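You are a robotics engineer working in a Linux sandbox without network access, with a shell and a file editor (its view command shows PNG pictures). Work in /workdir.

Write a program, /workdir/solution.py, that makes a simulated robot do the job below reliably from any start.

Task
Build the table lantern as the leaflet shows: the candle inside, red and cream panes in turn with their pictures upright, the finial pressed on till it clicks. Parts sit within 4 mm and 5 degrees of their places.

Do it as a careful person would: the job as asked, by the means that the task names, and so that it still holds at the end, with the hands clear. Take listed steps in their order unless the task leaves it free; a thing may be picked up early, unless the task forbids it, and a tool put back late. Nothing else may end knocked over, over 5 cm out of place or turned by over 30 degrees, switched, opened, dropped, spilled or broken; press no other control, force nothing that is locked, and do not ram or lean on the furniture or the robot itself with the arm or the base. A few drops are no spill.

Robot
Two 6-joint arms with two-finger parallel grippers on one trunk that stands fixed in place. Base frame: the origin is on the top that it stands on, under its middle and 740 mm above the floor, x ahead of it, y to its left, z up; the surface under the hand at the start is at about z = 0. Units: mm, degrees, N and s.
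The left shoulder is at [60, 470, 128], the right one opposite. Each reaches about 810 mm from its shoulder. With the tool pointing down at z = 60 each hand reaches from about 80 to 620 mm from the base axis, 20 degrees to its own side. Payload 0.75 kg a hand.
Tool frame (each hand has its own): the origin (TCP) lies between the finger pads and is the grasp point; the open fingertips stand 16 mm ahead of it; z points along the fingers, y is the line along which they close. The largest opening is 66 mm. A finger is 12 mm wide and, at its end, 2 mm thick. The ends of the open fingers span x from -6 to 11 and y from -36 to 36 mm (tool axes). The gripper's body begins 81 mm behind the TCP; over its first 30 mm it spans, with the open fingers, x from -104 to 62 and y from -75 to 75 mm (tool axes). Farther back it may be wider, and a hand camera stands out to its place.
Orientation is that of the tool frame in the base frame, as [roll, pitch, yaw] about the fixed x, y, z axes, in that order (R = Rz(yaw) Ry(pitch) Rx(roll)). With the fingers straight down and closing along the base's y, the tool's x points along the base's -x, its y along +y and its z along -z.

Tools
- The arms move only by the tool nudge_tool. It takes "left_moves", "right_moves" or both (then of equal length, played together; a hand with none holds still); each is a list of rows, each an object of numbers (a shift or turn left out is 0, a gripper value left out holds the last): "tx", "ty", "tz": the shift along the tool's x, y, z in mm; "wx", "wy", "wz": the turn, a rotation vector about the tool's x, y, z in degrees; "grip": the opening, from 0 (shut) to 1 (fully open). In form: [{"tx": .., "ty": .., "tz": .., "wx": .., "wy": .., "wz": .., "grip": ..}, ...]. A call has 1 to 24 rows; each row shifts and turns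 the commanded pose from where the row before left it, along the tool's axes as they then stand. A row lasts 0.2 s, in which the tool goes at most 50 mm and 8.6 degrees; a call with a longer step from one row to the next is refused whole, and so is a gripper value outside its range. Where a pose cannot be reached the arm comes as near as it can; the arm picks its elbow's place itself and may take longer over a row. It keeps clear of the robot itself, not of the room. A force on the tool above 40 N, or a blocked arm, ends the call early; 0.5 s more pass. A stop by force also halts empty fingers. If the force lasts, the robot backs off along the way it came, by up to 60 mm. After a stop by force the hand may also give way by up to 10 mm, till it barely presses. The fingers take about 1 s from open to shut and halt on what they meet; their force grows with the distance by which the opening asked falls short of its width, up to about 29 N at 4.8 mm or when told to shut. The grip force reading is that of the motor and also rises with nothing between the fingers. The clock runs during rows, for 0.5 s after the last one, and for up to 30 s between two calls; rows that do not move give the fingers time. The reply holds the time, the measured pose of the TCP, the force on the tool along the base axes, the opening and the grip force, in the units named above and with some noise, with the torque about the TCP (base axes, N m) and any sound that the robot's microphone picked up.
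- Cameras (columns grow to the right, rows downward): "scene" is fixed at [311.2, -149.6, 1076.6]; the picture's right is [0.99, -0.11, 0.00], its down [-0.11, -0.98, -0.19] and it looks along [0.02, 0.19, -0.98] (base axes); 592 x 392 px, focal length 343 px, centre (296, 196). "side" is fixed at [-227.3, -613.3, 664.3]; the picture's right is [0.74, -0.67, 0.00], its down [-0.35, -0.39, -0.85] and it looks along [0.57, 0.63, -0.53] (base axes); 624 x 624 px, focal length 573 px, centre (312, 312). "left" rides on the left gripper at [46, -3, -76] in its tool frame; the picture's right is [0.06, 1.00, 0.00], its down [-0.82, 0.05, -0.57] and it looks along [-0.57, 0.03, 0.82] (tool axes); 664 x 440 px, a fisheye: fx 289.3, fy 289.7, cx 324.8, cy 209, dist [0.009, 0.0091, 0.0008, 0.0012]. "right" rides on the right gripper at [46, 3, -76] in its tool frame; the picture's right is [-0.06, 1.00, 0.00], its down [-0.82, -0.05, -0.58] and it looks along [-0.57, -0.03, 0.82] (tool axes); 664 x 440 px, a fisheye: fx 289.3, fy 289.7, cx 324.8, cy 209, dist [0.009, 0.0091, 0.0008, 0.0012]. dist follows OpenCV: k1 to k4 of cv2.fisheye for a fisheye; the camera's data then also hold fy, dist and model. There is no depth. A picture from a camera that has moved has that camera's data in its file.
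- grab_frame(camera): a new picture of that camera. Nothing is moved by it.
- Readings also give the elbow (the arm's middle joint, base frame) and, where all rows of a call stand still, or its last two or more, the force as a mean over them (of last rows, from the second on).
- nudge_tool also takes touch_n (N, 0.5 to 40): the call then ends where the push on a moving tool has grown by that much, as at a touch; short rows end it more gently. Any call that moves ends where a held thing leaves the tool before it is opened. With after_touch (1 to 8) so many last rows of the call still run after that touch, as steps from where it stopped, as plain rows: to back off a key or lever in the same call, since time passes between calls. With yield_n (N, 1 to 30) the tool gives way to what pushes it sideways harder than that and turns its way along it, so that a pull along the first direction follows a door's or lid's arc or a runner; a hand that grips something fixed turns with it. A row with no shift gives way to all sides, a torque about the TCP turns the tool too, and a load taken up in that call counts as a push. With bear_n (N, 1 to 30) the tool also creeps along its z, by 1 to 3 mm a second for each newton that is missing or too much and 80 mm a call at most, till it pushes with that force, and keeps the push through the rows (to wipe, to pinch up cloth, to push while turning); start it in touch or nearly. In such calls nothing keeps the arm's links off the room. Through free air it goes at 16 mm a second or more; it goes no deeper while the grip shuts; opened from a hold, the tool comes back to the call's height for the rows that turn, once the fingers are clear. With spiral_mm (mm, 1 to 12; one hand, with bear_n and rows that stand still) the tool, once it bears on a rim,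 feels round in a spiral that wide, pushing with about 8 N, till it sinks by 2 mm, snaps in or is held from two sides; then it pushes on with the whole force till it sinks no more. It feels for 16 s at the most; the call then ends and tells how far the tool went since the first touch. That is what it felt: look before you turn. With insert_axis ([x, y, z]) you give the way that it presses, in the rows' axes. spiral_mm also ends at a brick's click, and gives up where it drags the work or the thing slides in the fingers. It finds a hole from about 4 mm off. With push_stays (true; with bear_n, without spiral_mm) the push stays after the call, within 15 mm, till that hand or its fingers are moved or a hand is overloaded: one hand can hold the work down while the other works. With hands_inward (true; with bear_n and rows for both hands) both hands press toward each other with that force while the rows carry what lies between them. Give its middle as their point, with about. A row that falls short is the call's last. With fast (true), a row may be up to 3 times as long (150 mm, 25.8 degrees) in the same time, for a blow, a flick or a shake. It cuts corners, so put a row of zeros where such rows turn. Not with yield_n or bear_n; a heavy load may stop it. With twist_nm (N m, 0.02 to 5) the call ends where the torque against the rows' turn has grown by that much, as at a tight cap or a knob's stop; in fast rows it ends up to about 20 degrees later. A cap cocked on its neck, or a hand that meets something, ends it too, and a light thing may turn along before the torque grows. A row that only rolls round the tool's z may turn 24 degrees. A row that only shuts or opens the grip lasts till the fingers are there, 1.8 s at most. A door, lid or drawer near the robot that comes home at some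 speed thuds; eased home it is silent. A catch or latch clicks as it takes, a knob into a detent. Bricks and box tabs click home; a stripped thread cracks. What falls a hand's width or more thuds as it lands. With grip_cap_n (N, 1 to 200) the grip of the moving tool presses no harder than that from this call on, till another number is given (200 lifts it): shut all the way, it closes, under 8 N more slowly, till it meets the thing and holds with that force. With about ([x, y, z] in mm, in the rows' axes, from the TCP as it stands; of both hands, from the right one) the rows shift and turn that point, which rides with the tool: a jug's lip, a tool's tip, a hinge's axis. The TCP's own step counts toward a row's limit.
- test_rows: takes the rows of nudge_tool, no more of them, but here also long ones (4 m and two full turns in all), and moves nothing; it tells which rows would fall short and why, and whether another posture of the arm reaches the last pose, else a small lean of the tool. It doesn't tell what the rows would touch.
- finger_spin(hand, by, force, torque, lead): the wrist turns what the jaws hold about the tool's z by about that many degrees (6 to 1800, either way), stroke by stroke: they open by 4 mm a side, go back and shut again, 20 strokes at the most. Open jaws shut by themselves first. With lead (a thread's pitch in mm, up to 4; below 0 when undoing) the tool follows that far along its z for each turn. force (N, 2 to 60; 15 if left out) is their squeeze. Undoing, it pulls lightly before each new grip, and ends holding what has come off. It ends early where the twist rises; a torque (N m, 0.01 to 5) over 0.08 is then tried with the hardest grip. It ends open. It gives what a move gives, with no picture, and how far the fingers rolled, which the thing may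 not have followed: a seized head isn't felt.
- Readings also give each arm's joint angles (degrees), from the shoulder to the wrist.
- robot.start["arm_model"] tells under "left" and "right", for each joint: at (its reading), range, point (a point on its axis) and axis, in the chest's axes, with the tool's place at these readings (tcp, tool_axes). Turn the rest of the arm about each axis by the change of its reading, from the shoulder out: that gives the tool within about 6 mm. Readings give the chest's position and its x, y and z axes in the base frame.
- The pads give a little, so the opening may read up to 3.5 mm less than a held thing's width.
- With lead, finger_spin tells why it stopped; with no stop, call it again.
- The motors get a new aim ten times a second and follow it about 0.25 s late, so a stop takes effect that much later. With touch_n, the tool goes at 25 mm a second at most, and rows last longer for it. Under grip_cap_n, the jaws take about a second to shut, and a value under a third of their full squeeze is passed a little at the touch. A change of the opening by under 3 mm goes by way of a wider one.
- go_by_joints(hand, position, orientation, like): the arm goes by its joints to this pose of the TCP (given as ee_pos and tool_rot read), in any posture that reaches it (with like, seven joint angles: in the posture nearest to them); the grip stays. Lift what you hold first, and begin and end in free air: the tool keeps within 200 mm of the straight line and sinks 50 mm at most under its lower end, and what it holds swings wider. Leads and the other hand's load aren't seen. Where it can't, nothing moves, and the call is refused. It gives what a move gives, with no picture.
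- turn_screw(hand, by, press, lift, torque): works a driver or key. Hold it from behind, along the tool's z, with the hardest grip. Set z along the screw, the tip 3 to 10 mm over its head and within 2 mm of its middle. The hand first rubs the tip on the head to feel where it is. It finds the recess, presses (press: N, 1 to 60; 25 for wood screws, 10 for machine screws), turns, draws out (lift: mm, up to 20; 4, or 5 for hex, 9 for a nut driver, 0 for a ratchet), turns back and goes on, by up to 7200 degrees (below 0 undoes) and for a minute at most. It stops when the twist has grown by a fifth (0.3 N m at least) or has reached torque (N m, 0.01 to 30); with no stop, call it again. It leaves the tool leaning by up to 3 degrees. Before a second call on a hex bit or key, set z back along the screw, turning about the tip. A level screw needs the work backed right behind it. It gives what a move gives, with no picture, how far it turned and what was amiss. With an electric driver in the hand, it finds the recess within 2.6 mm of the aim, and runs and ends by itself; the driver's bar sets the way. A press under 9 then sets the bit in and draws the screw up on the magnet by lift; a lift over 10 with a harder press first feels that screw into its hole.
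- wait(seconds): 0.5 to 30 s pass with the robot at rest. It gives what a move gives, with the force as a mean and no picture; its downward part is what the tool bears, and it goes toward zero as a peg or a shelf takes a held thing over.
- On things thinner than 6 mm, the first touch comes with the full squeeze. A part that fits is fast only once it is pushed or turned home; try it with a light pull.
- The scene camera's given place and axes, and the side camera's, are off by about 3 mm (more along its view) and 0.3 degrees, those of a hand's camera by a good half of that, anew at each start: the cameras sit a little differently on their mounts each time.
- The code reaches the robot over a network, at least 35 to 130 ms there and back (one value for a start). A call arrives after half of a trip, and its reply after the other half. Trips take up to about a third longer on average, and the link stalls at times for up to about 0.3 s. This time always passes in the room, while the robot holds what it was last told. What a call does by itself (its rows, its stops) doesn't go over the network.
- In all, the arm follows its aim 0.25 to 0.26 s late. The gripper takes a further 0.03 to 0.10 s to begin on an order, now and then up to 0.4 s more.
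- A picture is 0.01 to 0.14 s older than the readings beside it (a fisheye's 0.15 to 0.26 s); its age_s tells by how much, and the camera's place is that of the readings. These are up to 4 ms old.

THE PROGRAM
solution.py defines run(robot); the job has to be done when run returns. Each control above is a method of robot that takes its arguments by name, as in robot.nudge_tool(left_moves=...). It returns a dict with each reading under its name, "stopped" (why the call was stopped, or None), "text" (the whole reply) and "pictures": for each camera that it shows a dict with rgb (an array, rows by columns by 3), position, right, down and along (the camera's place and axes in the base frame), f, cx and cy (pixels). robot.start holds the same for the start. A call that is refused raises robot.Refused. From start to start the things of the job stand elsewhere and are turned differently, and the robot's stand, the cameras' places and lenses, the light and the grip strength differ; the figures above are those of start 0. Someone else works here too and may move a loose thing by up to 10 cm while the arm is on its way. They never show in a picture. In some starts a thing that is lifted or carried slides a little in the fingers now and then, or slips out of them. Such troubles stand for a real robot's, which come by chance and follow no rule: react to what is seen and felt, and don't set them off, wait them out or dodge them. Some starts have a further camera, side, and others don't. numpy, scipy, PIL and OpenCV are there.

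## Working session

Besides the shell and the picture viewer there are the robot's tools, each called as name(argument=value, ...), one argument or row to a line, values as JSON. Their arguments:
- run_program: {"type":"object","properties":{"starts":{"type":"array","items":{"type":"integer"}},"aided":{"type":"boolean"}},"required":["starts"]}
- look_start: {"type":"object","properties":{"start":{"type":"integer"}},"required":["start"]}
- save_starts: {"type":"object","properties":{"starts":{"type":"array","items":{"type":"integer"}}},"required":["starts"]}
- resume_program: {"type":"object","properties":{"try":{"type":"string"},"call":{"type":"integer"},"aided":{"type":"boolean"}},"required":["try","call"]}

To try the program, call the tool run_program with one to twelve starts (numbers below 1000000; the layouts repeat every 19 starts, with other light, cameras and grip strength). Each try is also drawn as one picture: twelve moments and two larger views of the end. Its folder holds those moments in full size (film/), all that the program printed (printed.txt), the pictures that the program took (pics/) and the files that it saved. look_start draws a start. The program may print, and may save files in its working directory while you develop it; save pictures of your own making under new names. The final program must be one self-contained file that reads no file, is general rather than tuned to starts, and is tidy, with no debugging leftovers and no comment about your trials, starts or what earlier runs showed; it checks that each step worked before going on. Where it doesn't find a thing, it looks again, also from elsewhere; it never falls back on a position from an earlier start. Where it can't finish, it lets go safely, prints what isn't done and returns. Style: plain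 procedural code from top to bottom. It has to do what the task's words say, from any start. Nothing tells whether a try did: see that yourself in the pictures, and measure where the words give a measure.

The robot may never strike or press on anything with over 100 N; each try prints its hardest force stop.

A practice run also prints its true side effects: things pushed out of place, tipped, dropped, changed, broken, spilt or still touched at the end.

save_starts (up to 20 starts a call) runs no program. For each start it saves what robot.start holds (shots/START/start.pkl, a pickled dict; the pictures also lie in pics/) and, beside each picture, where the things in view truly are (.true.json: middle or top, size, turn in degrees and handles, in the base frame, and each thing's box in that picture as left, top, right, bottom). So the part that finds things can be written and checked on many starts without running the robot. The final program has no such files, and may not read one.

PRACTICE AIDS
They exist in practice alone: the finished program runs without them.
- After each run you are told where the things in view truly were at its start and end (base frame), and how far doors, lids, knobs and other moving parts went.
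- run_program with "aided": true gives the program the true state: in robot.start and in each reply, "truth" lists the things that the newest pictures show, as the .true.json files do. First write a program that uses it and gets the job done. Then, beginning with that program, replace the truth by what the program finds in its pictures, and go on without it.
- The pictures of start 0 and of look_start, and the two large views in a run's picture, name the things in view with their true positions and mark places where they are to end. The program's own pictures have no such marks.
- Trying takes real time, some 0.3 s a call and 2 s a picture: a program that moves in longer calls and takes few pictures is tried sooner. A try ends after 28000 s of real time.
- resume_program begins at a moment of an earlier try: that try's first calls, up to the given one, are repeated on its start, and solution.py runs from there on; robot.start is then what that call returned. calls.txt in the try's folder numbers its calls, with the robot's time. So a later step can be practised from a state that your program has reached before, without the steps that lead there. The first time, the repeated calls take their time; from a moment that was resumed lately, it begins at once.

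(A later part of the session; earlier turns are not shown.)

```bash
cd /workdir; cat src/i_plan.py src/j_look.py
```

```text
# ---------------------------------------------------------------- choosing postures and ways

MARGIN = 16.0
JOINT_ROOM, JOINT_EASE = np.array([5, 5, 27, 5, 3, 8]), np.array([20, 20, 25, 20, 15, 60])


def shoulder_of(world, side):
    return world[side]['chain']['points'][1]


def joint_cost(world, side, q):
    """Grows as joints near their limits or the arm is stretched; infinite where that is too near."""
    if q is None:
        return np.inf
    limits = world[side]['chain']['range']
    room = np.minimum(q - limits[:, 0], limits[:, 1] - q) - JOINT_ROOM
    if (room < 0).any() or q[4] < 15:
        return np.inf
    return (np.maximum(1 - room / JOINT_EASE, 0) ** 2).sum() + (q[3] / 60) ** 2


def joints_at(world, side, T):
    """The readings for a tool pose with the elbow up and the wrist bent down, or None."""
    wrist = apply(T, (0, 0, -WRIST_LENGTH)) - shoulder_of(world, side)
    if norm(wrist) > 605:
        return None
    chain, bend = world[side]['chain'], 2 * np.arccos(norm(wrist) / 606) / DEG
    slope = np.arcsin(wrist[2] / norm(wrist)) / DEG - bend / 2
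    guess = np.array([bearing_of(wrist) * chain['axes'][0, 2], 79 - slope - bend, bend + 11, 0, 80 + slope, 0])
    tool, axes, _ = links(chain, guess)
    guess[5] = wrap(yaw_of(T) - yaw_of(tool)) * np.sign(axes[5, 2])
    q = joints_for(world, side, T, guess)
    return None if q is None else wrap(q)


def surroundings(world, without=(), more=()):
    return dict(work=stacked(work_bodies(world, without) + tray_bodies(world) + list(more)), walls=stacked(wall_bodies(world)))


def room_for(around, points, radius=0.0):
    """The room that these points have. The walls' bodies have the margin in them already."""
    return min(distances(around['work'], points).min(), distances(around['walls'], points).min() + MARGIN) - radius


def arm_room(world, side, q, around):
    limbs, hand = limb_points(world, side, q), apply(tool_pose(world, side, q), HAND_POINTS)
    return min(room_for(around, hand), hand[:, 2].min(),
               room_for(around, limbs, LIMB_RADIUS), room_for(around, limbs[1:2], ELBOW_RADIUS))


def stance_cost(world, side, T, lift, around, opening=None):
    """How awkward it is to have the tool at T and to rise straight up from there."""
    cost = 0.0
    for height, weight in ((lift, 0.5), (0, 1.0)):
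        q = joints_at(world, side, raised(T, height))
        cost += weight * joint_cost(world, side, q)
        room = arm_room(world, side, q, around) if cost < np.inf else 0.0
        if room < MARGIN:
            return np.inf
        cost += weight * max(1 - (room - MARGIN) / 25, 0) ** 2
    if opening is not None:
        room = room_for(around, apply(T, finger_points(opening)))
        cost += 4 * max(1 - room / 12, 0) ** 2 if room > 2.5 else np.inf
    return cost


def easiest(world, side, poses, lift, around, opening=None):
    """The cost and the number of the least awkward of these poses of the tool."""
    costs = [stance_cost(world, side, T, lift, around, opening) for T in poses]
    return min(costs), int(np.argmin(costs))


def joint_line(world, side, a, b):
    count = max(norm(tool_pose(world, side, a)[:3, 3] - tool_pose(world, side, b)[:3, 3]) / 36, np.abs(b - a).max() / 6.5)
    return list(np.linspace(a, b, int(count) + 2)[1:])


def moving_room(world, side, q, around):
    """The room of the arm with its fingers and what they hold."""
    points, part = finger_points(world[side]['opening']), held_part(world, side)
    if part:
        points = np.r_[points, apply(part['at'], part['skin'])]
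    points = apply(tool_pose(world, side, q), points)
    return min(arm_room(world, side, q, around), room_for(around, points), points[:, 2].min() - TRAY_FLOOR)


def ways_up(world, side, q, around):
    """Paths straight up from q that end in free air. Beyond its reach the arm swings up from the shoulder."""
    path, ways, room = [q], [], moving_room(world, side, q, around)
    for _ in range(20):
        if room >= MARGIN:
            ways.append(list(path))
        higher = joints_for(world, side, raised(tool_pose(world, side, path[-1]), 12), path[-1])
        straight = joint_cost(world, side, higher) < np.inf
        if not straight:
            higher = path[-1] - (0, 1.5, 0, 0, 0, 0)
        before, room = room, moving_room(world, side, higher, around)
        if len(ways) == 12 or (not straight and room < min(before - 1, MARGIN)):
            break
        path.append(higher)
    return ways


def route(world, side, start, goal, around):
    """A clear path of joint readings: up, across and down. None if there is none."""
    ups, downs = ways_up(world, side, start, around), ways_up(world, side, goal, around)
    pairs = [(up, down) for up in ups[::2] + ups[-1:] for down in downs[::2] + downs[-1:]]
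    for up, down in sorted(pairs, key=lambda pair: len(pair[0]) + len(pair[1]) + 0.1 * abs(len(pair[0]) - len(pair[1]))):
        across = joint_line(world, side, up[-1], down[-1])
        fine = np.linspace(up[-1], down[-1], 2 * len(across) + 1)[1:-1]
        if all(moving_room(world, side, q, around) >= MARGIN - 4 for q in fine):
            corner = [up[-1]] * 2 * (len(up) > 1)
            return up[1:2] + up[2:-1:2] + corner + across + down[:0:-2] + down[1:2] + [goal]
    return None


def park_pose(world, side):
    return grip_pose(shoulder_of(world, side) + (210, 0, 140), 0, 10)


def move(world, side, path, learning=True, mover=None):
    """Follows a path, and makes sure that the arm got through and still has what it held."""
    done = mover(world, side, path) if mover else drive(world, side, path, learning)
    part = held_part(world, side)
    if part and (world[side]['opening'] < 3 or 'left the tool' in str(world['reply']['stopped'])):
        part.update(frame=None, at=part_pose(world, part), found=False, spot=None)
        set_grip(world, side, part['hold']['open'])
        raise Trouble('the %s slipped out of the fingers' % part['name'])
    if not done:
        raise Trouble('the %s arm was held up (%s)' % (side, world['reply']['stopped'] or 'it fell short'))


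def travel(world, side, T):
    """Takes the tool to T, with the other arm out of the way."""
    park(world, other(side))
    go_round(world, side, T)


def go_round(world, side, T):
    """Takes the tool to T, over and around all that is known."""
    goal, around = joints_at(world, side, T), surroundings(world)
    if goal is None:
        raise Trouble('the %s arm cannot reach there' % side)
    path = route(world, side, world[side]['q'], goal, around)
    for y in (0.5, 1.0) if path is None else ():
        via = joints_at(world, side, grip_pose((280, y * shoulder_of(world, side)[1], 300), 0, 20))
        halves = route(world, side, world[side]['q'], via, around), route(world, side, via, goal, around)
        if path is None and None not in halves:
            path = halves[0] + halves[1]
    if path is None:
        raise Trouble('the %s arm has no clear way' % side)
    move(world, side, path)


def straight(world, side, T, stride=12.0, learning=True, mover=None):
    path = line_path(world, side, [T], stride)
    if path is None:
        raise Trouble('the %s arm cannot reach there' % side)
    move(world, side, path, learning, mover)


def rise(world, side, height, stride=8.0):
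    straight(world, side, raised(tool_pose(world, side), height), stride)


SLACK = np.array([0.15, 0.15, 0.2, 0.3, 0.25, 0.25])


def settle(world, side, T, tolerance, point=(0, 0, 0), tries=5):
    """Comes down onto T again and again till the point of the tool is well placed.
    Each time all joints back off first, so that they arrive with the same lag."""
    q = joints_for(world, side, T, world[side]['q'])
    above = None if q is None else joints_for(world, side, raised(T, 8), q)
    if above is None:
        raise Trouble('the %s arm cannot reach there' % side)
    back = above + np.sign(above - q) * SLACK
    for k in range(tries):
        move(world, side, [back, back, (back + q) / 2, q])
        miss = apply(tool_pose(world, side), point) - apply(T, point)
        if norm(miss * (1, 1, 0.3)) < tolerance * (1 + 0.15 * k):
            break


def park(world, side):
    if norm(tool_pose(world, side)[:3, 3] - park_pose(world, side)[:3, 3]) > 40:
        go_round(world, side, park_pose(world, side))


def other(side):
    return SIDES[1 - SIDES.index(side)]


# ---------------------------------------------------------------- looking

def scene_view(world):
    view = make_view(world['robot'].grab_frame(camera='scene')['pictures']['scene'])
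    view['blocks'] = arm_bodies(world, 'left') + arm_bodies(world, 'right')
    return view


def viewing_pose(world, side, target, swing=0.0, distance=150.0):
    """The cost and the pose for looking at a point, from about swing degrees off the arm's own direction."""
    around, ahead = surroundings(world), bearing_of(target - shoulder_of(world, side)) + swing
    best = np.inf, None
    for extra, far, pitch, turn in sorted(((far / 60 + abs(pitch - 15) / 40 + abs(turn) / 60, far, pitch, turn)
                                           for far in (0, 45, 90, 140) for pitch in (0, 15, 30, 45) for turn in range(-120, 121, 30))):
        if extra < best[0]:
            T = grip_pose(target, ahead + turn, pitch) @ pose((0, 0, -distance - far))
            cost = extra + stance_cost(world, side, T, 0, around)
            spare = 0 if world[side]['calibrated'] else 25
            if cost < best[0] and moving_room(world, side, joints_at(world, side, T), around) > MARGIN + spare:
                best = cost, T
    return best


def look_at(world, side, target, swing=0.0, distance=150.0):
    """A picture of a point from a hand's camera, or None if the hand can get no view of it."""
    T = viewing_pose(world, side, np.array(target, float), swing, distance)[1]
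    if T is None:
        return None
    travel(world, side, T)
    return hand_view(world, side)


def nearest_free_side(world, place):
    sides = [side for side in SIDES if not held_part(world, side)]
    return min(sides, key=lambda side: norm(shoulder_of(world, side)[:2] - place[:2]))


def lantern_outline(world, with_parts=False):
    """The plinth's outline where the parts on it leave it in view. As they may lean, their own edges
    count only if asked for, and then those that move least."""
    parts = [part for part in world['parts'] if part['frame'] == 'plinth' and part['found']]
    cover = [(SWAYING_BODIES[part['kind']], part['at']) for part in parts] + [(PLINTH_BODIES[0], np.eye(4))]

    def outline(eye):
        edges = plinth_outline(eye)
        edges = [edges[~hidden(eye, edges[:, :3], cover[:-1])]]
        for k, part in enumerate(parts if with_parts else ()):
            more = part['outline'](apply(inv(part['at']), eye))
            more = placed_edges(part['at'], more[(more[:, 2] > 60) == (part['kind'] != 'pane')][::3])
            edges.append(more[~hidden(eye, more[:, :3], cover[:k] + cover[k + 1:])])
        return np.concatenate(edges)

    return outline


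def with_load(world, name):
    """The names of a thing and of what moves with it."""
    return [name] + [part['name'] for part in world['parts'] if part['frame'] == name != 'rack']


def outline_in(world, view, name, bodies):
    if name != 'plinth':
        return rack_outline if name == 'rack' else roof_outline
    return lantern_outline(world, len(visible_edges(view, lantern_outline(world), thing_pose(world, name), bodies)) < 35)


def see(world, view, name, yaws=(0,)):
    """Fits a large thing's outline in a hand's picture and learns from it. Its pose there, or None."""
    T, bodies = thing_pose(world, name), work_bodies(world, with_load(world, name), held=True)
    outline, spread = outline_in(world, view, name, bodies), 1.5 * doubt(world, view, T, name)
    found = max((fit([view], outline, turned(T, yaw), spread, bodies) for yaw in yaws), key=lambda r: r['score'])
    share, count = (0.65, 40) if norm(spread[:3], axis=1).max() > 5 else (0.5, 15)
    if found['share'] < share or found['count'] < count:
        return None
    if len(yaws) > 1:
        found['T'] = turned(found['T'], -60 * round(yaw_of(inv(T) @ found['T']) / 60))
        world['x'][ERRORS[name]][2] = yaw_of(found['T'])
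    learn(world, view, name, found)
    return found['T']


def see_lantern(world, view):
    """The plinth's pose; where it is out of the picture, a part on it shows that it has not moved."""
    T, bodies = thing_pose(world, 'plinth'), work_bodies(world, with_load(world, 'plinth'), held=True)
    if len(visible_edges(view, outline_in(world, view, 'plinth', bodies), T, bodies)) >= 25:
        base = see(world, view, 'plinth')
        if base is not None:
            return base
    parts = [part for part in world['parts'] if part['frame'] == 'plinth' and part['found']]
    parts.sort(key=lambda part: -len(visible_edges(view, part['outline'], T @ part['at'], work_bodies(world, [part['name']], True))))
    for part in parts[:2]:
        seen = see_part(world, view, part, T @ part['at'], 0.4, (1.5, 1.5, 0.3))
        if seen is not None and norm((seen - T @ part['at'])[:3, 3]) < 3.5:
            return T
    return None


def see_held(world, view, part, fresh=False):
    """Measures how a part has slid and swung in the fingers. False if it does not show there."""
    spin = 1.0 if len(part['turns']) < 12 else 0.003
    slack = spread_of((0.6, 0.4, 1.5), (0.5, 1.1, spin), np.eye(4), apply(inv(part['grasped']), PAD + (0, 0, 4)))
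    fits = []
    for at, size in ((part['at'], 1), (part['grasped'], 4))[fresh:]:
        T = view['tool'] @ at
        fits.append(fit([view], part['outline'], T, size * np.kron(np.eye(2), T[:3, :3]) @ slack, work_bodies(world, [part['name']])))
    best = fits[-1] if fits[-1]['score'] > fits[0]['score'] + 0.05 else fits[0]
    if best['share'] > 0.55:
        part['at'] = inv(view['tool']) @ best['T']
    return best['share'] > 0.55


def see_part(world, view, part, T, shift, turn, about=None):
    """Fits a part's outline near T in a hand's picture. Its pose there, or None."""
    spread = spread_of(shift, turn, T, about)
    if part['frame'] != view['side']:
        spread = 1.3 * doubt(world, view, T, part['frame'], spread)
    found = fit([view], part['outline'], T, spread, work_bodies(world, [part['name']], held=True))
    return found['T'] if found['share'] > (0.4 if part['frame'] == 'rack' else 0.55) and found['count'] > 20 else None


TRAY_EDGE = np.concatenate([edge_line(np.multiply(a, TRAY + (0,)), np.multiply(b, TRAY + (0,)), np.add(a, b) / 2, 6, 16)
                            for a, b in zip(ring(2 ** 0.5, 0, 4, 45), ring(2 ** 0.5, 0, 4, 135))])


def see_tray(world, view):
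    """Corrects the pose of the roof's tray from where its colour ends in a hand's picture."""
    if world['tray'] is None:
        return
    edge, eye, steps = placed_edges(world['tray'], TRAY_EDGE), view['T'][:3, 3], np.arange(-16, 16.1, 0.5)
    outward = edge[:, 6:9]
    edge[:, 2] = np.where(((eye - edge[:, :3]) * outward).sum(1) > 0, 2, TRAY_RIM - 1)
    points = edge[:, None, :3] + steps[:, None] * outward[:, None]
    green = sample(likeness(view, 'tray').astype(np.float32), project(view, points)) > 0.5
    seen = in_sight(view, points.reshape(-1, 3), work_bodies(world, held=True)).reshape(green.shape).all(1)
    offsets = steps[-1 - green[:, ::-1].argmax(1)]
    trust = (seen & (green.sum(1) > 6) & (offsets < 14)) * (100 / norm(eye - edge[:, :3], axis=1)) ** 4
    rates = np.c_[outward[:, :2], np.cross(edge[:, :3] - world['tray'][:3, 3], outward)[:, 2] * DEG]
    step = np.zeros(3)
    for cut in (20, 8, 4, 2):
        weight = trust / (1 + ((offsets - rates @ step) / cut) ** 2) ** 2
        step = np.linalg.solve((rates.T * weight) @ rates + np.diag([0.03, 0.03, 0.5]), (rates.T * weight) @ offsets)
    world['tray'] = moved(world['tray'], np.r_[step[:2], 0, 0, 0, step[2]])


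def middle_pixel(view, name, place):
    """The middle of the patch of a loose part's colour that shows at this place on its map."""
    z, far = ROUND_THINGS[name][0], 1.35 * ROUND_THINGS[name][3]
    like = likeness(view, name).astype(np.float32)
    for _ in range(3):
        points = np.insert(MAP_POINTS[norm(MAP_POINTS - place, axis=2) < far], 2, z, axis=1)
        weight = sample(like, project(view, points)) ** 2 * in_sight(view, points) + 1e-6
        place = weight @ points[:, :2] / weight.sum()
    return project(view, np.r_[place, z])


def see_loose(world, view, part, place):
    """The pose of the candle or the finial near a place, be it upright, lying or leaning. None if it is not there."""
    bodies = work_bodies(world, [part['name']], held=True)
    score, place = round_places([view], part['name'], bodies, 1, place)[0]
    if score < 0.15:
        return None
    level, pixel, fits = level_at(world, place), middle_pixel(view, part['name'], place), []
    fits.append(fit([view], part['outline'], flat(*place, level), spread_of((5, 5, 2.5), (0.7, 0.7, 0.01)), bodies))
    for tilts in ((90,), (30, 60, 110)):
        if max(found['share'] for found in fits) < 0.72:
            for T in [flat(0, 0, level + 1.5, yaw) @ tipped(part, tilt) for tilt in tilts for yaw in range(0, 360, 30)]:
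                middle = apply(T, (0, 0, 0.4 * part['skin'][:, 2].max()))
                T = pose(on_level(view, pixel, middle[2]) - middle) @ T
                spread = spread_of((4, 4, 2.5), 10, T, on_level(view, pixel, middle[2]))
                fits.append(fit([view], part['outline'], T, spread, bodies))
    best = max(fits, key=lambda found: found['score'])
    return resting(best['T']) if best['share'] > 0.55 and best['count'] > 40 else None


def taken(world, place, name):
    """Whether something else is known to be at this place."""
    built = name == 'roof' and part_named(world, name)['seated']
    bodies = work_bodies(world, with_load(world, name) + with_load(world, 'plinth') * built) + wall_bodies(world)[2:]
    return distances(stacked(bodies), np.array([[*place, z] for z in (6, 16)])).min() < 10 or norm(place) < 55


def level_at(world, place):
    trays = [] if world['tray'] is None else [(world['tray'], TRAY)]
    trays.append((thing_pose(world, 'rack') @ flat(RACK_TRAY_SHIFT, 0), RACK_TRAY))
    return TRAY_FLOOR * any((np.abs(apply(inv(T), (*place, 0))[:2]) < half).all() for T, half in trays)


def confirm(world, name, place):
    """Goes to see whether the thing is at this place, and takes in where exactly."""
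    side, part = nearest_free_side(world, place), None if name == 'plinth' else part_named(world, name)
    if name in ERRORS:
        before = thing_pose(world, name)
        set_thing(world, name, flat(*place, 0, yaw_of(before)), 10, 8)
        if part and part['seated']:
            set_thing(world, 'plinth', thing_pose(world, name) @ inv(before) @ thing_pose(world, 'plinth'), 10, 8)
    else:
        part.update(frame=None, at=flat(*place, level_at(world, place)))
    if part:
        part['found'] = True
    if name in ERRORS:
        view = look_at(world, side, (*place, world['level'][name] + 25))
        return view is not None and see(world, view, name, (0, -15, 15, -30, 30)) is not None
    view = look_at(world, side, (*place, 25), 0, 120)
    if view is None:
        return False
    for large in ('plinth', 'roof'):
        if large in world['known'] and norm(thing_pose(world, large)[:2, 3] - place) < 200:
            see(world, view, large)
    score, nearer = round_places([view], name, work_bodies(world, [name]), 1, place)[0]
    T = see_part(world, view, part, flat(*nearer, part['at'][2, 3]), (5, 5, 2), (0.5, 0.5, 0.01)) if score > 0.2 else None
    if T is not None:
        part['at'] = flat(*T[:3, 3])
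    return T is not None


SEARCH_PLACES = [(110, -130), (110, 130), (60, -290), (260, -120), (380, -60), (300, 90), (220, -330), (400, -260)]


def locate(world, name, views=()):
    """Finds the plinth, the roof, the candle or the finial: from the scene camera, else with the hands' cameras."""
    tried, part = [], {} if name == 'plinth' else part_named(world, name)
    part['found'] = False
    last = [thing_pose(world, name)[:2, 3]] if name in world['known'] else []
    for place in [None] + SEARCH_PLACES:
        if place is not None:
            views = [look_at(world, nearest_free_side(world, np.array(place)), (*place, 0), 0, 260)]
        elif not views:
            for side in SIDES:
                park(world, side)
            views = [scene_view(world)]
        found = [] if None in views else round_places(views, name, count=12, level=world['level'].get(name, 0))
        places = [at for score, at in found
                  if score > 0.25 and not taken(world, at, name) and sum(norm(at - old) < 25 for old in tried) < 2]
        for at in places[:2] + last * (place is None):
            tried.append(at)
            if confirm(world, name, at):
                return
            part['found'] = False
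    raise Trouble('the %s cannot be found' % name)


def find_rack(world):
    """Measures the rack with the left hand's camera, and tells the red panes from the cream ones."""
    for swing, distance in ((30, 230), (0, 260), (60, 260)):
        view = look_at(world, 'left', apply(thing_pose(world, 'rack'), (0, 0, 20)), swing, distance)
        if view is not None and see(world, view, 'rack') is not None:
            break
    else:
        raise Trouble('the rack cannot be found')
    panes = [part for part in world['parts'] if part['kind'] == 'pane']
    face = np.array([(0, y, z) for y in range(-18, 19, 6) for z in range(70, 105, 6)])
    redness = [np.median(sample(view_tint, project(view, apply(part_pose(world, part), face))))
               for view_tint in [np.ascontiguousarray(tints(view)[0])] for part in panes]
    for rank, k in enumerate(np.argsort(redness)[::-1]):
        panes[k].update(name='%s pane %d' % ('red' if rank < 3 else 'cream', rank % 3 + 1), red=rank < 3)


def survey(world):
    """Finds everything, and from several views of the plinth how each arm's readings are off."""
    for side in SIDES:
        tool = tool_pose(world, side)
        if tool[2, 3] < 240:
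            drive(world, side, joint_line(world, side, world[side]['q'], world[side]['q'] - (0, 8, 0, 0, 0, 0)))
        park(world, side)
    scene = scene_view(world)
    score, rack = best_turned([scene], 'tray', 8, rack_shape, 230, MAP_POINTS[..., 1] > 0)
    if score < 0.3:
        raise Trouble('the rack cannot be found')
    set_thing(world, 'rack', rack, 8, 2.5)
    score, tray = best_turned([scene], 'tray', 8, tray_shape, 220, norm(MAP_POINTS - rack[:2, 3], axis=2) > 250)
    world['tray'] = tray if score > 0.3 else None
    score, leaflet = best_turned([scene], 'leaflet', 8, leaflet_shape, 210, MAP_POINTS[..., 0] > rack[0, 3] + 100)
    world['leaflet'] = leaflet if score > 0.15 else None
    for k, at in enumerate(RACKED_PANES):
        add_part(world, 'pane %d' % k, 'pane', 'rack', at)
    for k, at in enumerate(RACKED_POSTS):
        add_part(world, 'post %d' % (k + 1), 'post', 'rack', at)
    for name in ('roof', 'candle', 'finial'):
        add_part(world, name, name, 'roof' if name == 'roof' else None, np.eye(4))['found'] = False
    locate(world, 'plinth', [scene])
    for side in ('right', 'left'):
        for swing, distance in ((0, 190), (-55, 150), (55, 140)):
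            view = look_at(world, side, apply(thing_pose(world, 'plinth'), (0, 0, DECK)), swing, distance)
            if view is not None and see(world, view, 'plinth') is None:
                locate(world, 'plinth')
        world[side]['calibrated'] = True
        if side == 'right':
            locate(world, 'roof', [scene])
    find_rack(world)
    for name in ('finial', 'candle'):
        locate(world, name, [scene])
```

```bash
cd /workdir; cat src/k_job.py
```

```text
# ---------------------------------------------------------------- taking and placing parts

WALL_TOP = DECK - PEG + POST_HEIGHT


def grasp_of(part, pitch):
    return grip_pose(part['grip'], 0, pitch)


def seat_turns(part):
    """A post's hole is in view only from outside the panes, or straight through the gap between them."""
    return POST_TURNS if part['kind'] == 'post' else part['turns']


def outside_of(part, seat):
    """A post comes down outside the panes and then goes in between them."""
    return pose(16.0 * (part['kind'] == 'post') * seat[:3, 3] * (1, 1, 0) / HOLE_RING)


def approach_height(part, seat):
    """How far over its seat a part is clear of all that is built."""
    return (WALL_TOP - seat[2, 3] if part['kind'] in ('pane', 'post') else part['depth']) + MARGIN + 4


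def plan_carry(world, part, goal, lift, more=()):
    """The arm, the grasp, and the part's turns at both ends that make for the easiest carry to a goal."""
    start, around = part_pose(world, part), surroundings(world, [part['name']], more)
    clearing = 130 if part['frame'] == 'rack' else 50
    best = dict(cost=np.inf)
    for side in SIDES:
        for rank, pitch in enumerate(part['pitches']):
            grasp, cost = grasp_of(part, pitch), 0.25 * rank
            if cost < best['cost']:
                first, a = easiest(world, side, [turned(start, yaw) @ grasp for yaw in part['turns']], clearing, around, part['open'])
                cost += first
            if cost < best['cost']:
                second, b = easiest(world, side, [turned(goal, yaw) @ grasp for yaw in seat_turns(part)], lift, around)
                if cost + second < best['cost']:
                    best = dict(cost=cost + second, side=side, grasp=grasp, first=part['turns'][a], second=seat_turns(part)[b])
    return best


def find_standing(world, view, part):
    """Where a waiting part stands in a hand's picture, or None."""
    if part['kind'] == 'roof':
        return see(world, view, 'roof')
    if part['frame'] is not None:
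        see(world, view, part['frame'])
    shift = (3, 3, 1.5) if part['frame'] is None else (1.2, 1.2, 0.7)
    T = see_part(world, view, part, part_pose(world, part), shift, (0.7, 0.7, 1.0 * (part['kind'] == 'pane') + 0.01))
    if T is not None and part['frame'] is None:
        T = flat(*T[:3, 3])
        part['at'] = T
    return T


def take(world, side, part, grasp, turn):
    """Picks up a part, looking at it twice on the way down, and lifts it a little."""
    set_grip(world, side, part['open'])
    T = part_pose(world, part)
    for height in (70, 30):
        (travel if height > 50 else straight)(world, side, raised(turned(T, turn) @ grasp, height))
        T = find_standing(world, hand_view(world, side), part)
        if T is None:
            part['found'] = part['frame'] == 'rack'
            raise Trouble('the %s is not where it was' % part['name'])
    T = turned(T, turn)
    straight(world, side, raised(T @ grasp, 10))
    settle(world, side, T @ grasp, 1.0, tries=3)
    set_grip(world, side, 0)
    if abs(world[side]['opening'] - part['width']) > 2.5:
        set_grip(world, side, part['open'])
        rise(world, side, 40)
        raise Trouble('the fingers did not close on the %s as they should' % part['name'])
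    part['home'] = part['frame'], inv(frame_pose(world, part['frame'])) @ T
    part.update(frame=side, at=inv(tool_pose(world, side)) @ T)
    part['grasped'] = part['at']
    world['known'].discard(part['name'])
    rise(world, side, 30, 6)
    rise(world, side, 30)
    see_held(world, hand_view(world, side), part, fresh=True)


def look_past(world, side, part, frame):
    """Measures in one picture how a part lies in the hand and where the thing is that it goes onto."""
    view = hand_view(world, side)
    see_held(world, view, part)
    if part['kind'] == 'roof':
        return frame_pose(world, frame), view
    loosen(world, frame, 0.25, 0.12)
    return see_lantern(world, view) if frame == 'plinth' else see(world, view, frame), view


def let_go(world, side, part, frame, at):
    set_grip(world, side, part['let go'])
    part.update(frame=frame, at=at)
    rise(world, side, 36)


PECKS = np.r_[np.zeros((3, 3)), ring(0.8, 0, 4), np.zeros((1, 3)), ring(1.6, 0, 6, 15)]


def sight_from(world, side, part, frame, T):
    """How well the hand's camera, with the tool at T, would see past the part that it holds."""
    view = dict(world[side]['lens'], T=T @ camera_mount(world, side), blocks=finger_bodies(T, part['width']))
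    held = [(body, T @ part['at']) for body in part['bodies']]
    outline = lantern_outline(world) if frame == 'plinth' else outline_in(world, view, frame, ())
    count = len(visible_edges(view, outline, thing_pose(world, frame), held + work_bodies(world, with_load(world, frame))))
    behind_foot = on_level(view, project(view, apply(T @ part['at'], ring(10, 0))), 0.0)
    dim = part['kind'] == 'post' and hidden(view['T'][:3, 3], behind_foot, work_bodies(world)).any()
    return min(count, 120) - 70 * dim


def stood_off(world, side, part, frame, T):
    """A pose of the tool beside T from which the camera has a good view."""
    if part['kind'] == 'roof':
        return T
    level, around, best = flat(0, 0, 0, bearing_of(-T[:3, 0])), surroundings(world), (-np.inf, T)
    for back, aside in [(back, aside) for back in (0, 45, 90, 135) for aside in (0, -55, 55, -110, 110)]:
        there = pose(apply(level, (-back, aside, 0))) @ T
        worth = sight_from(world, side, part, frame, there) - 0.12 * np.hypot(back, aside)
        if worth > best[0]:
            worth -= 8 * stance_cost(world, side, there, 0, around)
        if worth > best[0] and moving_room(world, side, joints_at(world, side, there), around) > 10:
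            best = worth, there
    return best[1]


def carry(world, side, part, T, stride, **how):
    straight(world, side, T @ inv(part['at']), stride, **how)


def line_up(world, side, part, T, tolerance):
    """Brings the foot of a held part to within the tolerance of where it is at T."""
    if norm((part_pose(world, part) - T)[:3, 3] * (1, 1, 0.3)) > tolerance:
        settle(world, side, T @ inv(part['at']), tolerance, part['at'][:3, 3])


def try_seat(world, side, part, frame, seat, aim):
    """Lowers a part from just above its seat. True if it went in; else it is lifted again."""
    depth = part['depth']
    carry(world, side, part, raised(aim, depth - 6), 2.5, mover=go_on)
    if (part_pose(world, part) - aim)[2, 3] < depth - 1.5:
        carry(world, side, part, raised(aim, depth - part['carried']), 3, mover=go_on)
        base = look_past(world, side, part, frame)[0]
        miss = (inv(aim if base is None else base @ seat) @ part_pose(world, part))[:3, 3]
        if miss[2] < depth - 3.5 and norm(miss[:2]) < 4.5:
            return True
    carry(world, side, part, raised(aim, depth + 10), 5, learning=False)
    return False


def lower_into(world, side, part, frame, seat):
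    """Brings a held part into its seat, trying places close by if it catches on the rim."""
    outside = outside_of(part, seat) @ seat
    high, low, hover = approach_height(part, seat), part['depth'] + 16, part['depth'] + 6
    travel(world, side, stood_off(world, side, part, frame, raised(frame_pose(world, frame) @ outside, high) @ inv(part['at'])))
    base, view = look_past(world, side, part, frame)
    if base is None:
        loosen(world, frame, 7, 4)
        base = see(world, view, frame)
    if base is None:
        locate(world, frame)
        raise Trouble('the %s was not where it had been' % frame)
    carry(world, side, part, raised(base @ outside, high), 25)
    line_up(world, side, part, raised(base @ outside, high - 6), 3.0)
    if high > low + 20:
        carry(world, side, part, raised(base @ outside, low), 12)
        base = look_past(world, side, part, frame)[0]
        if base is not None:
            line_up(world, side, part, raised(base @ outside, low - 6), 1.0)
            carry(world, side, part, raised(base @ seat, low - 2), 4)
    for _ in range(2 if part['kind'] == 'post' else 4):
        peck = seat @ pose(part['play'] * PECKS[part['tries'] % len(PECKS)])
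        if base is not None:
            line_up(world, side, part, raised(base @ peck, hover), 1.0)
            base = look_past(world, side, part, frame)[0]
        if base is None:
            break
        line_up(world, side, part, raised(base @ peck, hover), 0.4 * part['play'])
        part['tries'] += 1
        if try_seat(world, side, part, frame, seat, base @ peck):
            return
    carry(world, side, part, raised(frame_pose(world, frame) @ outside, low), 4)
    raise Trouble('the %s does not go into its place' % part['name'])


def press_home(world, side):
    """Presses the finial down, a little at a time. True once it has clicked."""
    for _ in range(10):
        if 'snap' in world['sounds'] or 'click' in world['sounds']:
            return True
        straight(world, side, raised(tool_pose(world, side), -2.5), 1.5, mover=go_on)
    return False


def seat_miss(world, view, part):
    """How far a hand's picture shows a part to be from its seat, or None if it does not show it there."""
    if part['kind'] == 'roof':
        T, seat = see(world, view, 'roof'), thing_pose(world, 'plinth') @ part['seat']
    else:
        base = see(world, view, part['frame'])
        base = thing_pose(world, part['frame']) if base is None else base
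        T = see_part(world, view, part, base @ part['seat'], (0.8, 0.8, 3), (1.5, 1.5, 0.5 if part['kind'] == 'pane' else 0.01))
        seat = base @ part['seat']
        if T is not None:
            part['at'] = inv(base) @ T
    return None if T is None else motion(inv(seat) @ T)


def sits_well(miss):
    return miss is not None and norm(miss[:3]) < 3.5 and norm(miss[3:]) < 4.5


def check_seat(world, side, part):
    """Looks at a part that has been put in place, and again from elsewhere if it seems amiss."""
    miss = seat_miss(world, hand_view(world, side), part)
    for swing in (0, 50, -50):
        if not sits_well(miss):
            view = look_at(world, side, apply(part_pose(world, part), part['grip']) - (0, 0, 30), swing, 130)
            again = None if view is None else seat_miss(world, view, part)
            miss = miss if again is None else again
    print(part['name'], 'sits off by', miss)
    part['seated'], part['found'] = sits_well(miss), miss is not None
    if not part['seated']:
        raise Trouble('the %s does not sit in its place' % part['name'])


def mount(world, part, frame, seat):
    """Puts one part into its seat on the plinth or the roof, and looks whether it sits there."""
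    if not part['found']:
        locate(world, part['name'])
    lift, outside = approach_height(part, seat), outside_of(part, seat)
    if part['frame'] not in SIDES:
        plan = plan_carry(world, part, thing_pose(world, frame) @ outside @ seat, lift)
        if plan['cost'] == np.inf:
            raise Trouble('neither arm can carry the %s to its place' % part['name'])
        part['seat'] = turned(seat, plan['second'])
        if part['kind'] == 'roof':
            rehearse(world, plan['side'], part, part['seat'] @ plan['grasp'])
        take(world, plan['side'], part, plan['grasp'], plan['first'])
    side, world['sounds'] = part['frame'], ''
    seats = [part['seat']] + [turned(seat, yaw) for yaw in seat_turns(part)]
    costs = [stance_cost(world, side, thing_pose(world, frame) @ outside @ T @ inv(part['at']), lift, surroundings(world)) for T in seats]
    part['seat'] = seat = seats[0 if costs[0] < min(costs) + 1 else np.argmin(costs)]
    lower_into(world, side, part, frame, seat)
    clicked = part['kind'] != 'finial' or press_home(world, side)
    if part['kind'] == 'roof':
        world['level']['roof'] = ROOF_LEVEL
        set_thing(world, 'roof', thing_pose(world, 'plinth') @ seat, 1.5, 1)
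        frame, seat = 'roof', np.eye(4)
    let_go(world, side, part, frame, seat)
    check_seat(world, side, part)
    if not clicked:
        raise Trouble('the finial does not click')


def rehearse(world, side, part, grasp):
    """Looks at the lantern from where the hand will be when the roof hides it."""
    for height in (part['depth'] + MARGIN + 4, part['depth'] + 6):
        travel(world, side, raised(thing_pose(world, 'plinth') @ grasp, height))
        if see(world, hand_view(world, side), 'plinth') is None:
            locate(world, 'plinth')
            raise Trouble('the plinth was not where it had been')


# ---------------------------------------------------------------- making room

def reach_excess(world, places, left, right, trunk):
    """By how much places of the plinth are too far from either shoulder or too near the trunk."""
    away = [norm(places - shoulder_of(world, side)[:2], axis=-1) for side in SIDES]
    return np.maximum(np.maximum(away[0] - left, away[1] - right), trunk - norm(places, axis=-1))


def off_line(points, a, b):
    """The distances of points from the lines from a to b."""
    run = b - a
    share = np.clip(((points - a) * run).sum(-1) / np.maximum((run * run).sum(-1), 1e-6), 0, 1)
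    return norm(points - a - share[..., None] * run, axis=-1)


def building_place(world):
    """The nearest place for the plinth at which both arms can work all around it."""
    here = thing_pose(world, 'plinth')[:2, 3]
    if reach_excess(world, here, 492, 568, 182) <= 0:
        return here
    places = MAP_POINTS[::2, ::2].reshape(-1, 2)
    places = places[norm(places - here, axis=1) < 170]
    rims = distances(stacked(tray_bodies(world) + wall_bodies(world)), np.c_[places, np.full(len(places), 6)])
    cost = norm(places - here, axis=1) + 8 * np.maximum(reach_excess(world, places, 484, 558, 195), 0) \
        + 20 * np.maximum(FLANGE_RADIUS + 10 - rims, 0)
    for name in ('candle', 'finial'):
        cost += 60 * (off_line(part_pose(world, part_named(world, name))[:2, 3], here, places) < FLANGE_RADIUS + 28)
    return places[cost.argmin()]


def set_aside(world, part, keep_off):
    """Stands the candle or the finial on a free spot away from the line keep_off."""
    here = part_pose(world, part)[:2, 3]
    places = MAP_POINTS[48:240:6, 70:-70:6].reshape(-1, 2)
    bodies = work_bodies(world, [part['name']]) + tray_bodies(world) + wall_bodies(world)
    room = distances(stacked(bodies), np.c_[places, np.full(len(places), 6)])
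    good = (room > 50) & (off_line(places, *keep_off) > 190) & (norm(places, axis=1) > 160)
    for place in sorted(places[good], key=lambda place: norm(place - here))[:30:3]:
        spot = flat(*place, level_at(world, place))
        plan = plan_carry(world, part, spot, 50)
        if plan['cost'] < 3:
            side, spot = plan['side'], turned(spot, plan['second'])
            take(world, side, part, plan['grasp'], plan['first'])
            return set_down(world, side, part, spot)
    raise Trouble('there is no free spot for the %s' % part['name'])


def set_down(world, side, part, spot):
    travel(world, side, raised(spot, 30) @ inv(part['at']))
    see_held(world, hand_view(world, side), part)
    straight(world, side, raised(spot, 6) @ inv(part['at']), 8)
    straight(world, side, raised(spot, -3) @ inv(part['at']), 2, mover=go_on)
    T = part_pose(world, part)
    let_go(world, side, part, None, flat(*T[:2, 3], spot[2, 3]))


def drag_plinth(world, place):
    """Pinches the plinth between its well and a flat side, and slides it to the place."""
    plinth, around = thing_pose(world, 'plinth'), surroundings(world)
    pull = np.r_[place - plinth[:2, 3], 0]
    face = wrap(bearing_of(pull) - yaw_of(plinth) - 30, 60)
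    face = bearing_of(pull) - yaw_of(plinth) - face
    options = []
    for side in SIDES:
        for turn, yaw, pitch in [(turn, yaw, pitch) for turn in (0, 180) for yaw in (-90, 90) for pitch in (0, 10, 20)]:
            grasp = flat(0, 0, 0, face + turn) @ grip_pose((45.5, 0, 30), yaw, pitch)
            cost = sum(stance_cost(world, side, pose(share * pull) @ plinth @ grasp, 50, around) for share in (0, 1))
            options.append((cost + pitch / 40 + turn / 360, side, grasp))
    cost, side, grasp = min(options, key=lambda option: option[0])
    if cost == np.inf:
        raise Trouble('neither arm can draw the plinth near')
    set_grip(world, side, 66)
    travel(world, side, raised(plinth @ grasp, 70))
    plinth = see(world, hand_view(world, side), 'plinth')
    if plinth is None:
        locate(world, 'plinth')
        raise Trouble('the plinth was not where it had been')
    straight(world, side, raised(plinth @ grasp, 30))
    settle(world, side, raised(plinth @ grasp, 22), 1.2, tries=3)
    if see(world, hand_view(world, side), 'plinth') is None:
        rise(world, side, 50)
        locate(world, 'plinth')
        raise Trouble('the plinth was not where it had been')
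    straight(world, side, plinth @ grasp, 4, mover=go_on)
    set_grip(world, side, 0)
    start = tool_pose(world, side)
    for share in (0.5, 0.8, 1.0) if abs(world[side]['opening'] - 51) < 4 else ():
        path = line_path(world, side, [pose(share * pull) @ start], 4)
        if path is None or not (drive(world, side, path, False) if share == 0.5 else go_on(world, side, path)):
            break
    drive(world, side, [world[side]['q']], False)
    shift = (tool_pose(world, side) - start)[:3, 3] * (1, 1, 0)
    set_thing(world, 'plinth', pose(shift) @ plinth, 5, 4)
    set_grip(world, side, 66)
    rise(world, side, 50)
    view = look_at(world, side, apply(thing_pose(world, 'plinth'), (0, 0, DECK)))
    if view is None or see(world, view, 'plinth') is None:
        locate(world, 'plinth')


LANTERN_BODIES = [solid(column(FLANGE_RADIUS, 0, 140, 12)), solid(np.r_[column(EAVE_RADIUS, 140, 146, 12), column(20, 140, 200)])]


def make_room(world):
    """Draws the plinth within reach, and moves the candle or the finial if it is in the way."""
    for name in ('candle', 'finial'):
        if not part_named(world, name)['found']:
            locate(world, name)
    here, place = thing_pose(world, 'plinth')[:2, 3], building_place(world)
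    finial = part_named(world, 'finial')
    if norm(place - here) > 0:
        for part in (part_named(world, 'candle'), finial):
            if off_line(part_pose(world, part)[:2, 3], here, place) < FLANGE_RADIUS + 28:
                set_aside(world, part, (here, place))
        drag_plinth(world, place)
    plinth = thing_pose(world, 'plinth')
    if reach_excess(world, plinth[:2, 3], 500, 580, 170) > 0:
        raise Trouble('the plinth is not within easy reach')
    if plan_carry(world, finial, plinth @ ROOF_SEAT @ FINIAL_SEAT, 30, [(body, plinth) for body in LANTERN_BODIES[:1]])['cost'] > 4:
        set_aside(world, finial, (plinth[:2, 3], plinth[:2, 3]))


# ---------------------------------------------------------------- the job

def persist(step, world, *arguments, tries=7):
    for left in reversed(range(tries)):
        try:
            return step(world, *arguments)
        except Trouble as trouble:
            print('Trouble: %s.' % trouble)
            if not left:
                raise


def build_order(world):
    """The parts with their seats, in the leaflet's order; within a step the far seats come first."""
    def far_first(seats):
        return sorted(seats, key=lambda seat: -norm((thing_pose(world, 'plinth') @ seat)[:3, 3] - shoulder_of(world, 'left')))

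    def near_first(parts):
        return sorted(parts, key=lambda part: part['at'][1, 3])

    panes = [part for part in world['parts'] if part['kind'] == 'pane']
    return [(part_named(world, 'candle'), CANDLE_SEAT),
            *zip(near_first([pane for pane in panes if pane['red']]), far_first(PANE_SEATS[::2])),
            *zip(near_first([pane for pane in panes if not pane['red']]), far_first(PANE_SEATS[1::2])),
            *zip(near_first([part for part in world['parts'] if part['kind'] == 'post']), far_first(POST_SEATS)),
            (part_named(world, 'roof'), ROOF_SEAT), (part_named(world, 'finial'), FINIAL_SEAT)]


def run(robot):
    world = make_world(robot)
    try:
        survey(world)
        persist(make_room, world)
        for part, seat in build_order(world):
            persist(mount, world, part, 'roof' if part['kind'] == 'finial' else 'plinth', seat)
    except Trouble as trouble:
        print('Not done:', trouble)
    for side in SIDES:
        park(world, side)
```

```bash
cd /workdir; cat exp/log.py off.py ed.py mk.py dg.sh t13.py lg.py; ls runs
```

```text
# ---- development logging
import pickle, time, traceback
np.set_printoptions(precision=2, suppress=True, linewidth=200)
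LOG = []
_out = open('log.txt', 'w'); _print = print
def print(*a):
    _print(*a, file=_out, flush=True)
    if str(a[0]).startswith(('Not done', 'Traceback')): _print(*a)
STATE = {}
def T_(): return '%6.1f' % STATE['w']['reply']['time']
def _wrap(name, after=None, before=None):
    inner = globals()[name]
    def outer(*a, **k):
        if before: before(*a, **k)
        r = inner(*a, **k)
        if after: after(r, *a, **k)
        return r
    globals()[name] = outer
def _keep(v, w, *a):
    LOG.append(dict(tag=v.get('side', 'scene'), time=w['reply']['time'], v={k: x for k, x in v.items() if k not in ('light', 'ridges', 'rgb', 'tints')},
                    jpg=cv2.imencode('.png', v['rgb'].astype(np.uint8))[1], fits=[], x=w['x'].copy(), truth=STATE.get('truth')))
    v['id'] = len(LOG) - 1
_wrap('make_world', lambda w, r: STATE.update(w=w))
_wrap('hand_view', _keep); _wrap('scene_view', _keep)
def _oname(o): return next((n for n in ('plinth', 'rack', 'roof', 'pane', 'post', 'candle', 'finial') if globals()[n + '_outline'] is o), 'plinth')
def _fit(r, views, o, T, spread, bodies=(), search=True):
    v = views[0]
    LOG[v['id']]['fits'].append(dict(edges=visible_edges(v, o, r['T'], bodies)[:, :3].astype(np.float32), name=_oname(o), T0=T, spread=spread, bodies=bodies if not isinstance(bodies, list) else [(b.astype(np.float32), t.astype(np.float32)) for b, t in bodies], cam=v['T'].copy(), blocks=v['blocks'], r=dict(r)))
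    print('     fit', v['id'], _oname(o), '%.2f %d' % (r['share'], r['count']), gap(r['T'], T))
_wrap('fit', _fit)
def _reply(r, w, reply):
    if reply.get('stopped') or reply.get('heard'): print(T_(), '!!', reply.get('stopped'), '|', reply.get('heard'), [reply[s + '_contact_force'] for s in SIDES], [reply[s + '_width'] for s in SIDES])
_wrap('take_reply', _reply)
TRUE = {}
def _truth(reply):
    th = reply.get('truth')
    th = th.get('things', []) if isinstance(th, dict) else th or []
    for t in th:
        if t['name'] in ('lantern plinth', 'lantern roof', 'battery candle', 'brass finial'):
            old = TRUE.get(t['name'])
            held = any(p['frame'] in SIDES and p['kind'] in t['name'] for p in STATE['w']['parts'])
            if old is not None and not held and (norm(np.subtract(old['centre'], t['centre'])) > 1.5 or abs(wrap(old['yaw'] - t['yaw'])) > 1.5):
                print(T_(), 'TRUE move', t['name'], old['centre'], old['yaw'], '->', t['centre'], t['yaw'], t['tilt'])
            TRUE[t['name']] = t
    STATE['truth'] = th
def _where(w, part, seat):
    th = STATE.get('truth') or []
    if 'lantern plinth' not in TRUE: return
    c = apply(part_pose(w, part), (0, 0, 0.5 * part['skin'][:, 2].max()))
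    th = [t for t in th if part['kind'] in t['name']]
    if not th: return
    t = min(th, key=lambda t: norm(c - t['centre']))
    pl = TRUE['lantern plinth']; P = flat(*pl['centre'][:2], 0, pl['yaw'] + 60 * round(wrap(yaw_of(thing_pose(w, 'plinth')) - pl['yaw']) / 60))
    print('   TRUE', t['name'], 'off', apply(inv(P @ seat), t['centre'])[:2], 'foot', t['foot_top_z'][0], 'tilt', t['tilt'], 'yaw', round(wrap(t['yaw'] - yaw_of(P @ seat) + 90, 60), 1))
class _Robot:
    def __init__(s, r): s.r = r; s.start = r.start; s.Refused = r.Refused
    def __getattr__(s, n):
        def call(**k):
            reply = getattr(s.r, n)(**k)
            if n == 'grab_frame': _truth(reply)
            return reply
        return call
for _n in ('locate', 'confirm', 'drag_plinth'): _wrap(_n, before=lambda w, *a, _n=_n, **k: print(T_(), _n, *[x for x in a if not isinstance(x, list)]))
for _n in ('mount', 'set_aside'): _wrap(_n, before=lambda w, p, *a, _n=_n, **k: print(T_(), '==', _n, p['name']))
_wrap('mount', lambda r, w, p, f, s: _where(w, p, s))
_wrap('plan_carry', lambda r, w, p, *a: print(T_(), ' plan', p['name'], {k: (round(float(v), 2) if k not in ('grasp', 'side') else v if k == 'side' else round(lean_of(v @ np.diag([1, -1, -1, 1])))) for k, v in r.items()}))
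_wrap('go_round', lambda r, w, s, T: print(T_(), '  travel', s, T[:3, 3].round(), gap(tool_pose(w, s), T)[:3], w[s]['q'].round()))
_wrap('settle', lambda r, w, s, T, tol, point=(0, 0, 0), **k: print(T_(), '  settle', apply(tool_pose(w, s), point) - apply(T, point), gap(tool_pose(w, s), T)[3:]))
_wrap('go_on', lambda r, w, s, path: print(T_(), '  go_on', gap(tool_pose(w, s), tool_pose(w, s, path[-1])), w['reply'][s + '_contact_force']))
_wrap('try_seat', lambda r, w, s, p, f, seat, aim: print(T_(), '  try ->', r), lambda w, s, p, f, seat, aim: print(T_(), '  try from', motion(inv(aim) @ part_pose(w, p)), 'in hand', motion(inv(p['grasped']) @ p['at'])))
_wrap('set_grip', lambda r, w, s, o: print(T_(), '  grip', s, o, w[s]['opening']))
_wrap('survey', lambda r, w: print(T_(), 'survey', w['x'], [(p['name'], part_pose(w, p)[:3, 3]) for p in w['parts'] if p['kind'] != 'post'], w['tray'] if w['tray'] is None else motion(w['tray']), w['leaflet'] if w['leaflet'] is None else motion(w['leaflet'])))
_run = run
def run(robot):
    try: _run(_Robot(robot))
    except Exception: print(traceback.format_exc())
    finally: pickle.dump(LOG, open('log.pkl', 'wb'))
from lay import *
import core
def fake(s,L=None,verbose=False):
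    st=pickle.load(open(f'shots/{s}/start.pkl','rb'));L=L or layout(s)
    class R: start=st
    w=make_world(R);out=[];rows=[0]
    def drive(w,side,path,learning=True): w[side]['q']=np.array(path[-1]);rows[0]+=len(path)+2.5;return True
    def grip(w,side,o):
        if o==0:
            p=min(w['parts'],key=lambda p:norm(apply(part_pose(w,p),p['grip'])-tool_pose(w,side)[:3,3]));o=p['width'] if norm(apply(part_pose(w,p),p['grip'])-tool_pose(w,side)[:3,3])<5 else 52
        w[side]['opening']=o;rows[0]+=10
    def hv(w,side): rows[0]+=4;w['sounds']='click';return dict(tool=tool_pose(w,side),side=side)
    core.drive=drive;core.go_on=drive;core.set_grip=grip;core.hand_view=hv
    core.see_lantern=lambda w,v:thing_pose(w,'plinth');core.see_held=lambda *a,**k:True;core.see=lambda w,v,n,y=0:thing_pose(w,n);core.see_part=lambda w,v,p,T,*a:T;core.fit=lambda v,o,T,*a:dict(T=T,score=1,share=1)
    core.print=lambda *a:None if 'off by' in str(a) else out.append(str(a))
    if not hasattr(core,'pc'): core.pc=core.plan_carry;core.sa=core.set_aside
    def pc(w,p,*a):
        r=core.pc(w,p,*a);out.append('%s%.1f%s'%(p['name'][:2],r['cost'],'' if 'side' not in r else r['side'][0]+'%d'%round(lean_of(r['grasp']@np.diag([1,-1,-1,1])))));return r
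    core.plan_carry=pc
    core.set_aside=lambda w,p,k:(out.append('ASIDE'),core.sa(w,p,k))
    for n in('plinth','rack','roof'): set_thing(w,n,L[n],1,1)
    w['tray']=L['rack']@flat(-17,-538);w['leaflet']=L['rack']@flat(160,-250)
    for k,at in enumerate(RACKED_PANES): add_part(w,'pane%d'%k,'pane','rack',at)['red']=k<3
    for k,at in enumerate(RACKED_POSTS): add_part(w,'post%d'%k,'post','rack',at)
    add_part(w,'roof','roof','roof',np.eye(4))
    for n in('candle','finial'): add_part(w,n,n,None,flat(*L[n][:3,3]))
    for side in SIDES: w[side]['calibrated']=True
    t=time.time()
    try:
        for side in SIDES: park(w,side)
        persist(make_room,w,tries=2);out.append('drag%s'%(thing_pose(w,'plinth')-L['plinth'])[:2,3].round())
        for part,seat in build_order(w): persist(mount,w,part,'roof' if part['kind']=='finial' else 'plinth',seat,tries=1)
        for side in SIDES: park(w,side)
    except Trouble as e: out.append('FAIL %s'%e)
    print(s,' '.join(out),'cpu %.0f sim %.0f'%(time.time()-t,rows[0]*.2),flush=True)
if __name__=='__main__':
    for s in map(int,sys.argv[1:]): fake(s)
def sub(f,a,b,n=1):
    f=f if '/' in f or '.' in f else __import__('glob').glob('/workdir/src/%s_*.py'%f)[0]
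    s=open(f).read(); assert s.count(a)>=1,(f,a); open(f,'w').write(s.replace(a,b) if n==0 else s.replace(a,b,n))
def redef(f,name,new):
    "replace a top-level def"
    import re
    f=__import__('glob').glob('/workdir/src/%s_*.py'%f)[0];s=open(f).read()
    m=re.search(r'^def %s\(.*?(?=^\S|\Z)'%name,s[0:],re.S|re.M); 
    i=s.index('def %s('%name); j=re.compile(r'^[^\s]',re.M).search(s,i+4); j=j.start() if j else len(s)
    open(f,'w').write(s[:i]+(new.strip('\n')+'\n\n\n' if new else '')+s[j:])
import sys,glob
fs=sorted(glob.glob('/workdir/src/[a-y]_*.py'))
src=''.join(open(f).read() for f in fs)
open('/workdir/core.py','w').write(src)
if len(sys.argv)>1: open('/workdir/solution.py','w').write(src+''.join(open(a).read() for a in sys.argv[1:]))
#!/bin/bash
for r in "$@"; do echo -n "#### $r: "; grep -E "TRUE move|==|Trouble|!!|try ->|locate|Not done|Error" runs/$r/log.txt | sed 's/^ *[0-9.]* *try -> True/T/; s/^ *[0-9.]* *try -> False/F/; s/^ *[0-9.]* == mount \(.\)\(.\).*/\1\2:/; s/^ *[0-9.]* !! None | snap.*/snap/; s/^ *[0-9.]* locate \(..\).*/L\1/; s/^Trouble: \(.*\)/<\1>/' | tr '\n' ' ' | sed 's/  */ /g; s/: /:/g; s/\([TF]\) \([TF]\)/\1\2/g;s/\([TF]\) \([TF]\)/\1\2/g'; echo; done
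from lg import *
import re
def world_of(run):
    L=load_log(run); txt=open(f'runs/{run}/log.txt').read()
    s=int(run.split('start')[1])%19
    class R: start=pickle.load(open(f'shots/{s}/start.pkl','rb'))
    w=make_world(R)
    m=re.search(r"\('finial', array\(.*?\)\)\] \[(.*?)\]",txt,re.S); t=np.array(m.group(1).split(),float); w['tray']=flat(t[0],t[1],0,t[5])
    w['known']={'plinth','rack','roof'}
    add_part(w,'roof','roof','roof',np.eye(4))
    for n in('candle','finial'): add_part(w,n,n,None,np.eye(4))['found']=False
    return L,w
if __name__=='__main__':
  for run,idx in (('020_start190',(5,10,129,130)),('020_start193',(5,10,133,134)),('020_start198',(5,10,130,131)),('019_start15',(5,11,12,14))):
    L,w=world_of(run)
    for i in idx:
        v=view_of(L[i]); w['x']=L[i]['x']; see_tray(w,v)
        F=[v['T']@inv(f['cam'])@f['r']['T'] for f in L[i]['fits'] if f['name']=='finial']
        print(run,i,motion(w['tray'])[[0,1,5]],[np.abs(apply(inv(w['tray']),T[:3,3])[:2])-TRAY for T in F])
from dv import *
def load_log(run):
    run=glob.glob(f'runs/{run}*')[0] if not os.path.isdir(f'runs/{run}') else f'runs/{run}'
    return pickle.load(open(f'{run}/log.pkl','rb'))
def view_of(e):
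    v=e['v']
    if 'rgb' not in v:
        v['rgb']=(cv2.imdecode(e['jpg'],1) if 'jpg' in e else e['rgb']).astype(np.float32);v['light']=(v['rgb']/255)**GAMMA
    return v
def outline_of(n):
    return (lambda eye: placed_edges(ROOF_SEAT, roof_outline(eye - ROOF_SEAT[:3, 3]))) if n=='lantern' else getattr(core,n+'_outline')
def draw(e,s=1,boxp=None):
    v=view_of(e);items=[]
    for f in e.get('fits',[]):
        ed=f['edges']
        items.append(apply(v['T']@inv(f['cam'])@f['r']['T'],ed[:,:3]))
    return show(v,items,s,boxp or (0,0,v['rgb'].shape[1],v['rgb'].shape[0]))
if __name__=='__main__':
    L=load_log(sys.argv[1]);nc=int(sys.argv[2]);s=float(sys.argv[3])
    ims=[]
    for a in sys.argv[4:]:
        i,_,b=a.partition(':');b=tuple(map(int,b.split(','))) if b else None
        e=L[int(i.rstrip('n'))]
        im=draw(dict(e,fits=[]) if i.endswith('n') else e,s,b);cv2.putText(im,'%s %s %.0f'%(i,e['tag'],e['time']),(5,15),0,0.5,(255,255,255));ims.append(im)
    save('v/a.png',ims,nc)
002_start1
003_start14
004_start14
005_start14
006_start0
006_start15
007_start0
008_start1
009_start1
012_start0
012_start14
013_start0
013_start14
014_start14
014_start2
014_start5
014_start7
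015_start5
016_start7
017_start14
017_start2
017_start5
017_start7
018_start0
018_start10
018_start12
018_start13
018_start2
018_start3
018_start7
018_start9
019_start1
019_start11
019_start13
019_start14
019_start15
019_start16
019_start17
019_start18
019_start4
019_start5
019_start6
019_start8
020_start190
020_start191
020_start192
020_start193
020_start194
020_start195
020_start196
020_start197
020_start198
020_start199
020_start200
020_start201
```

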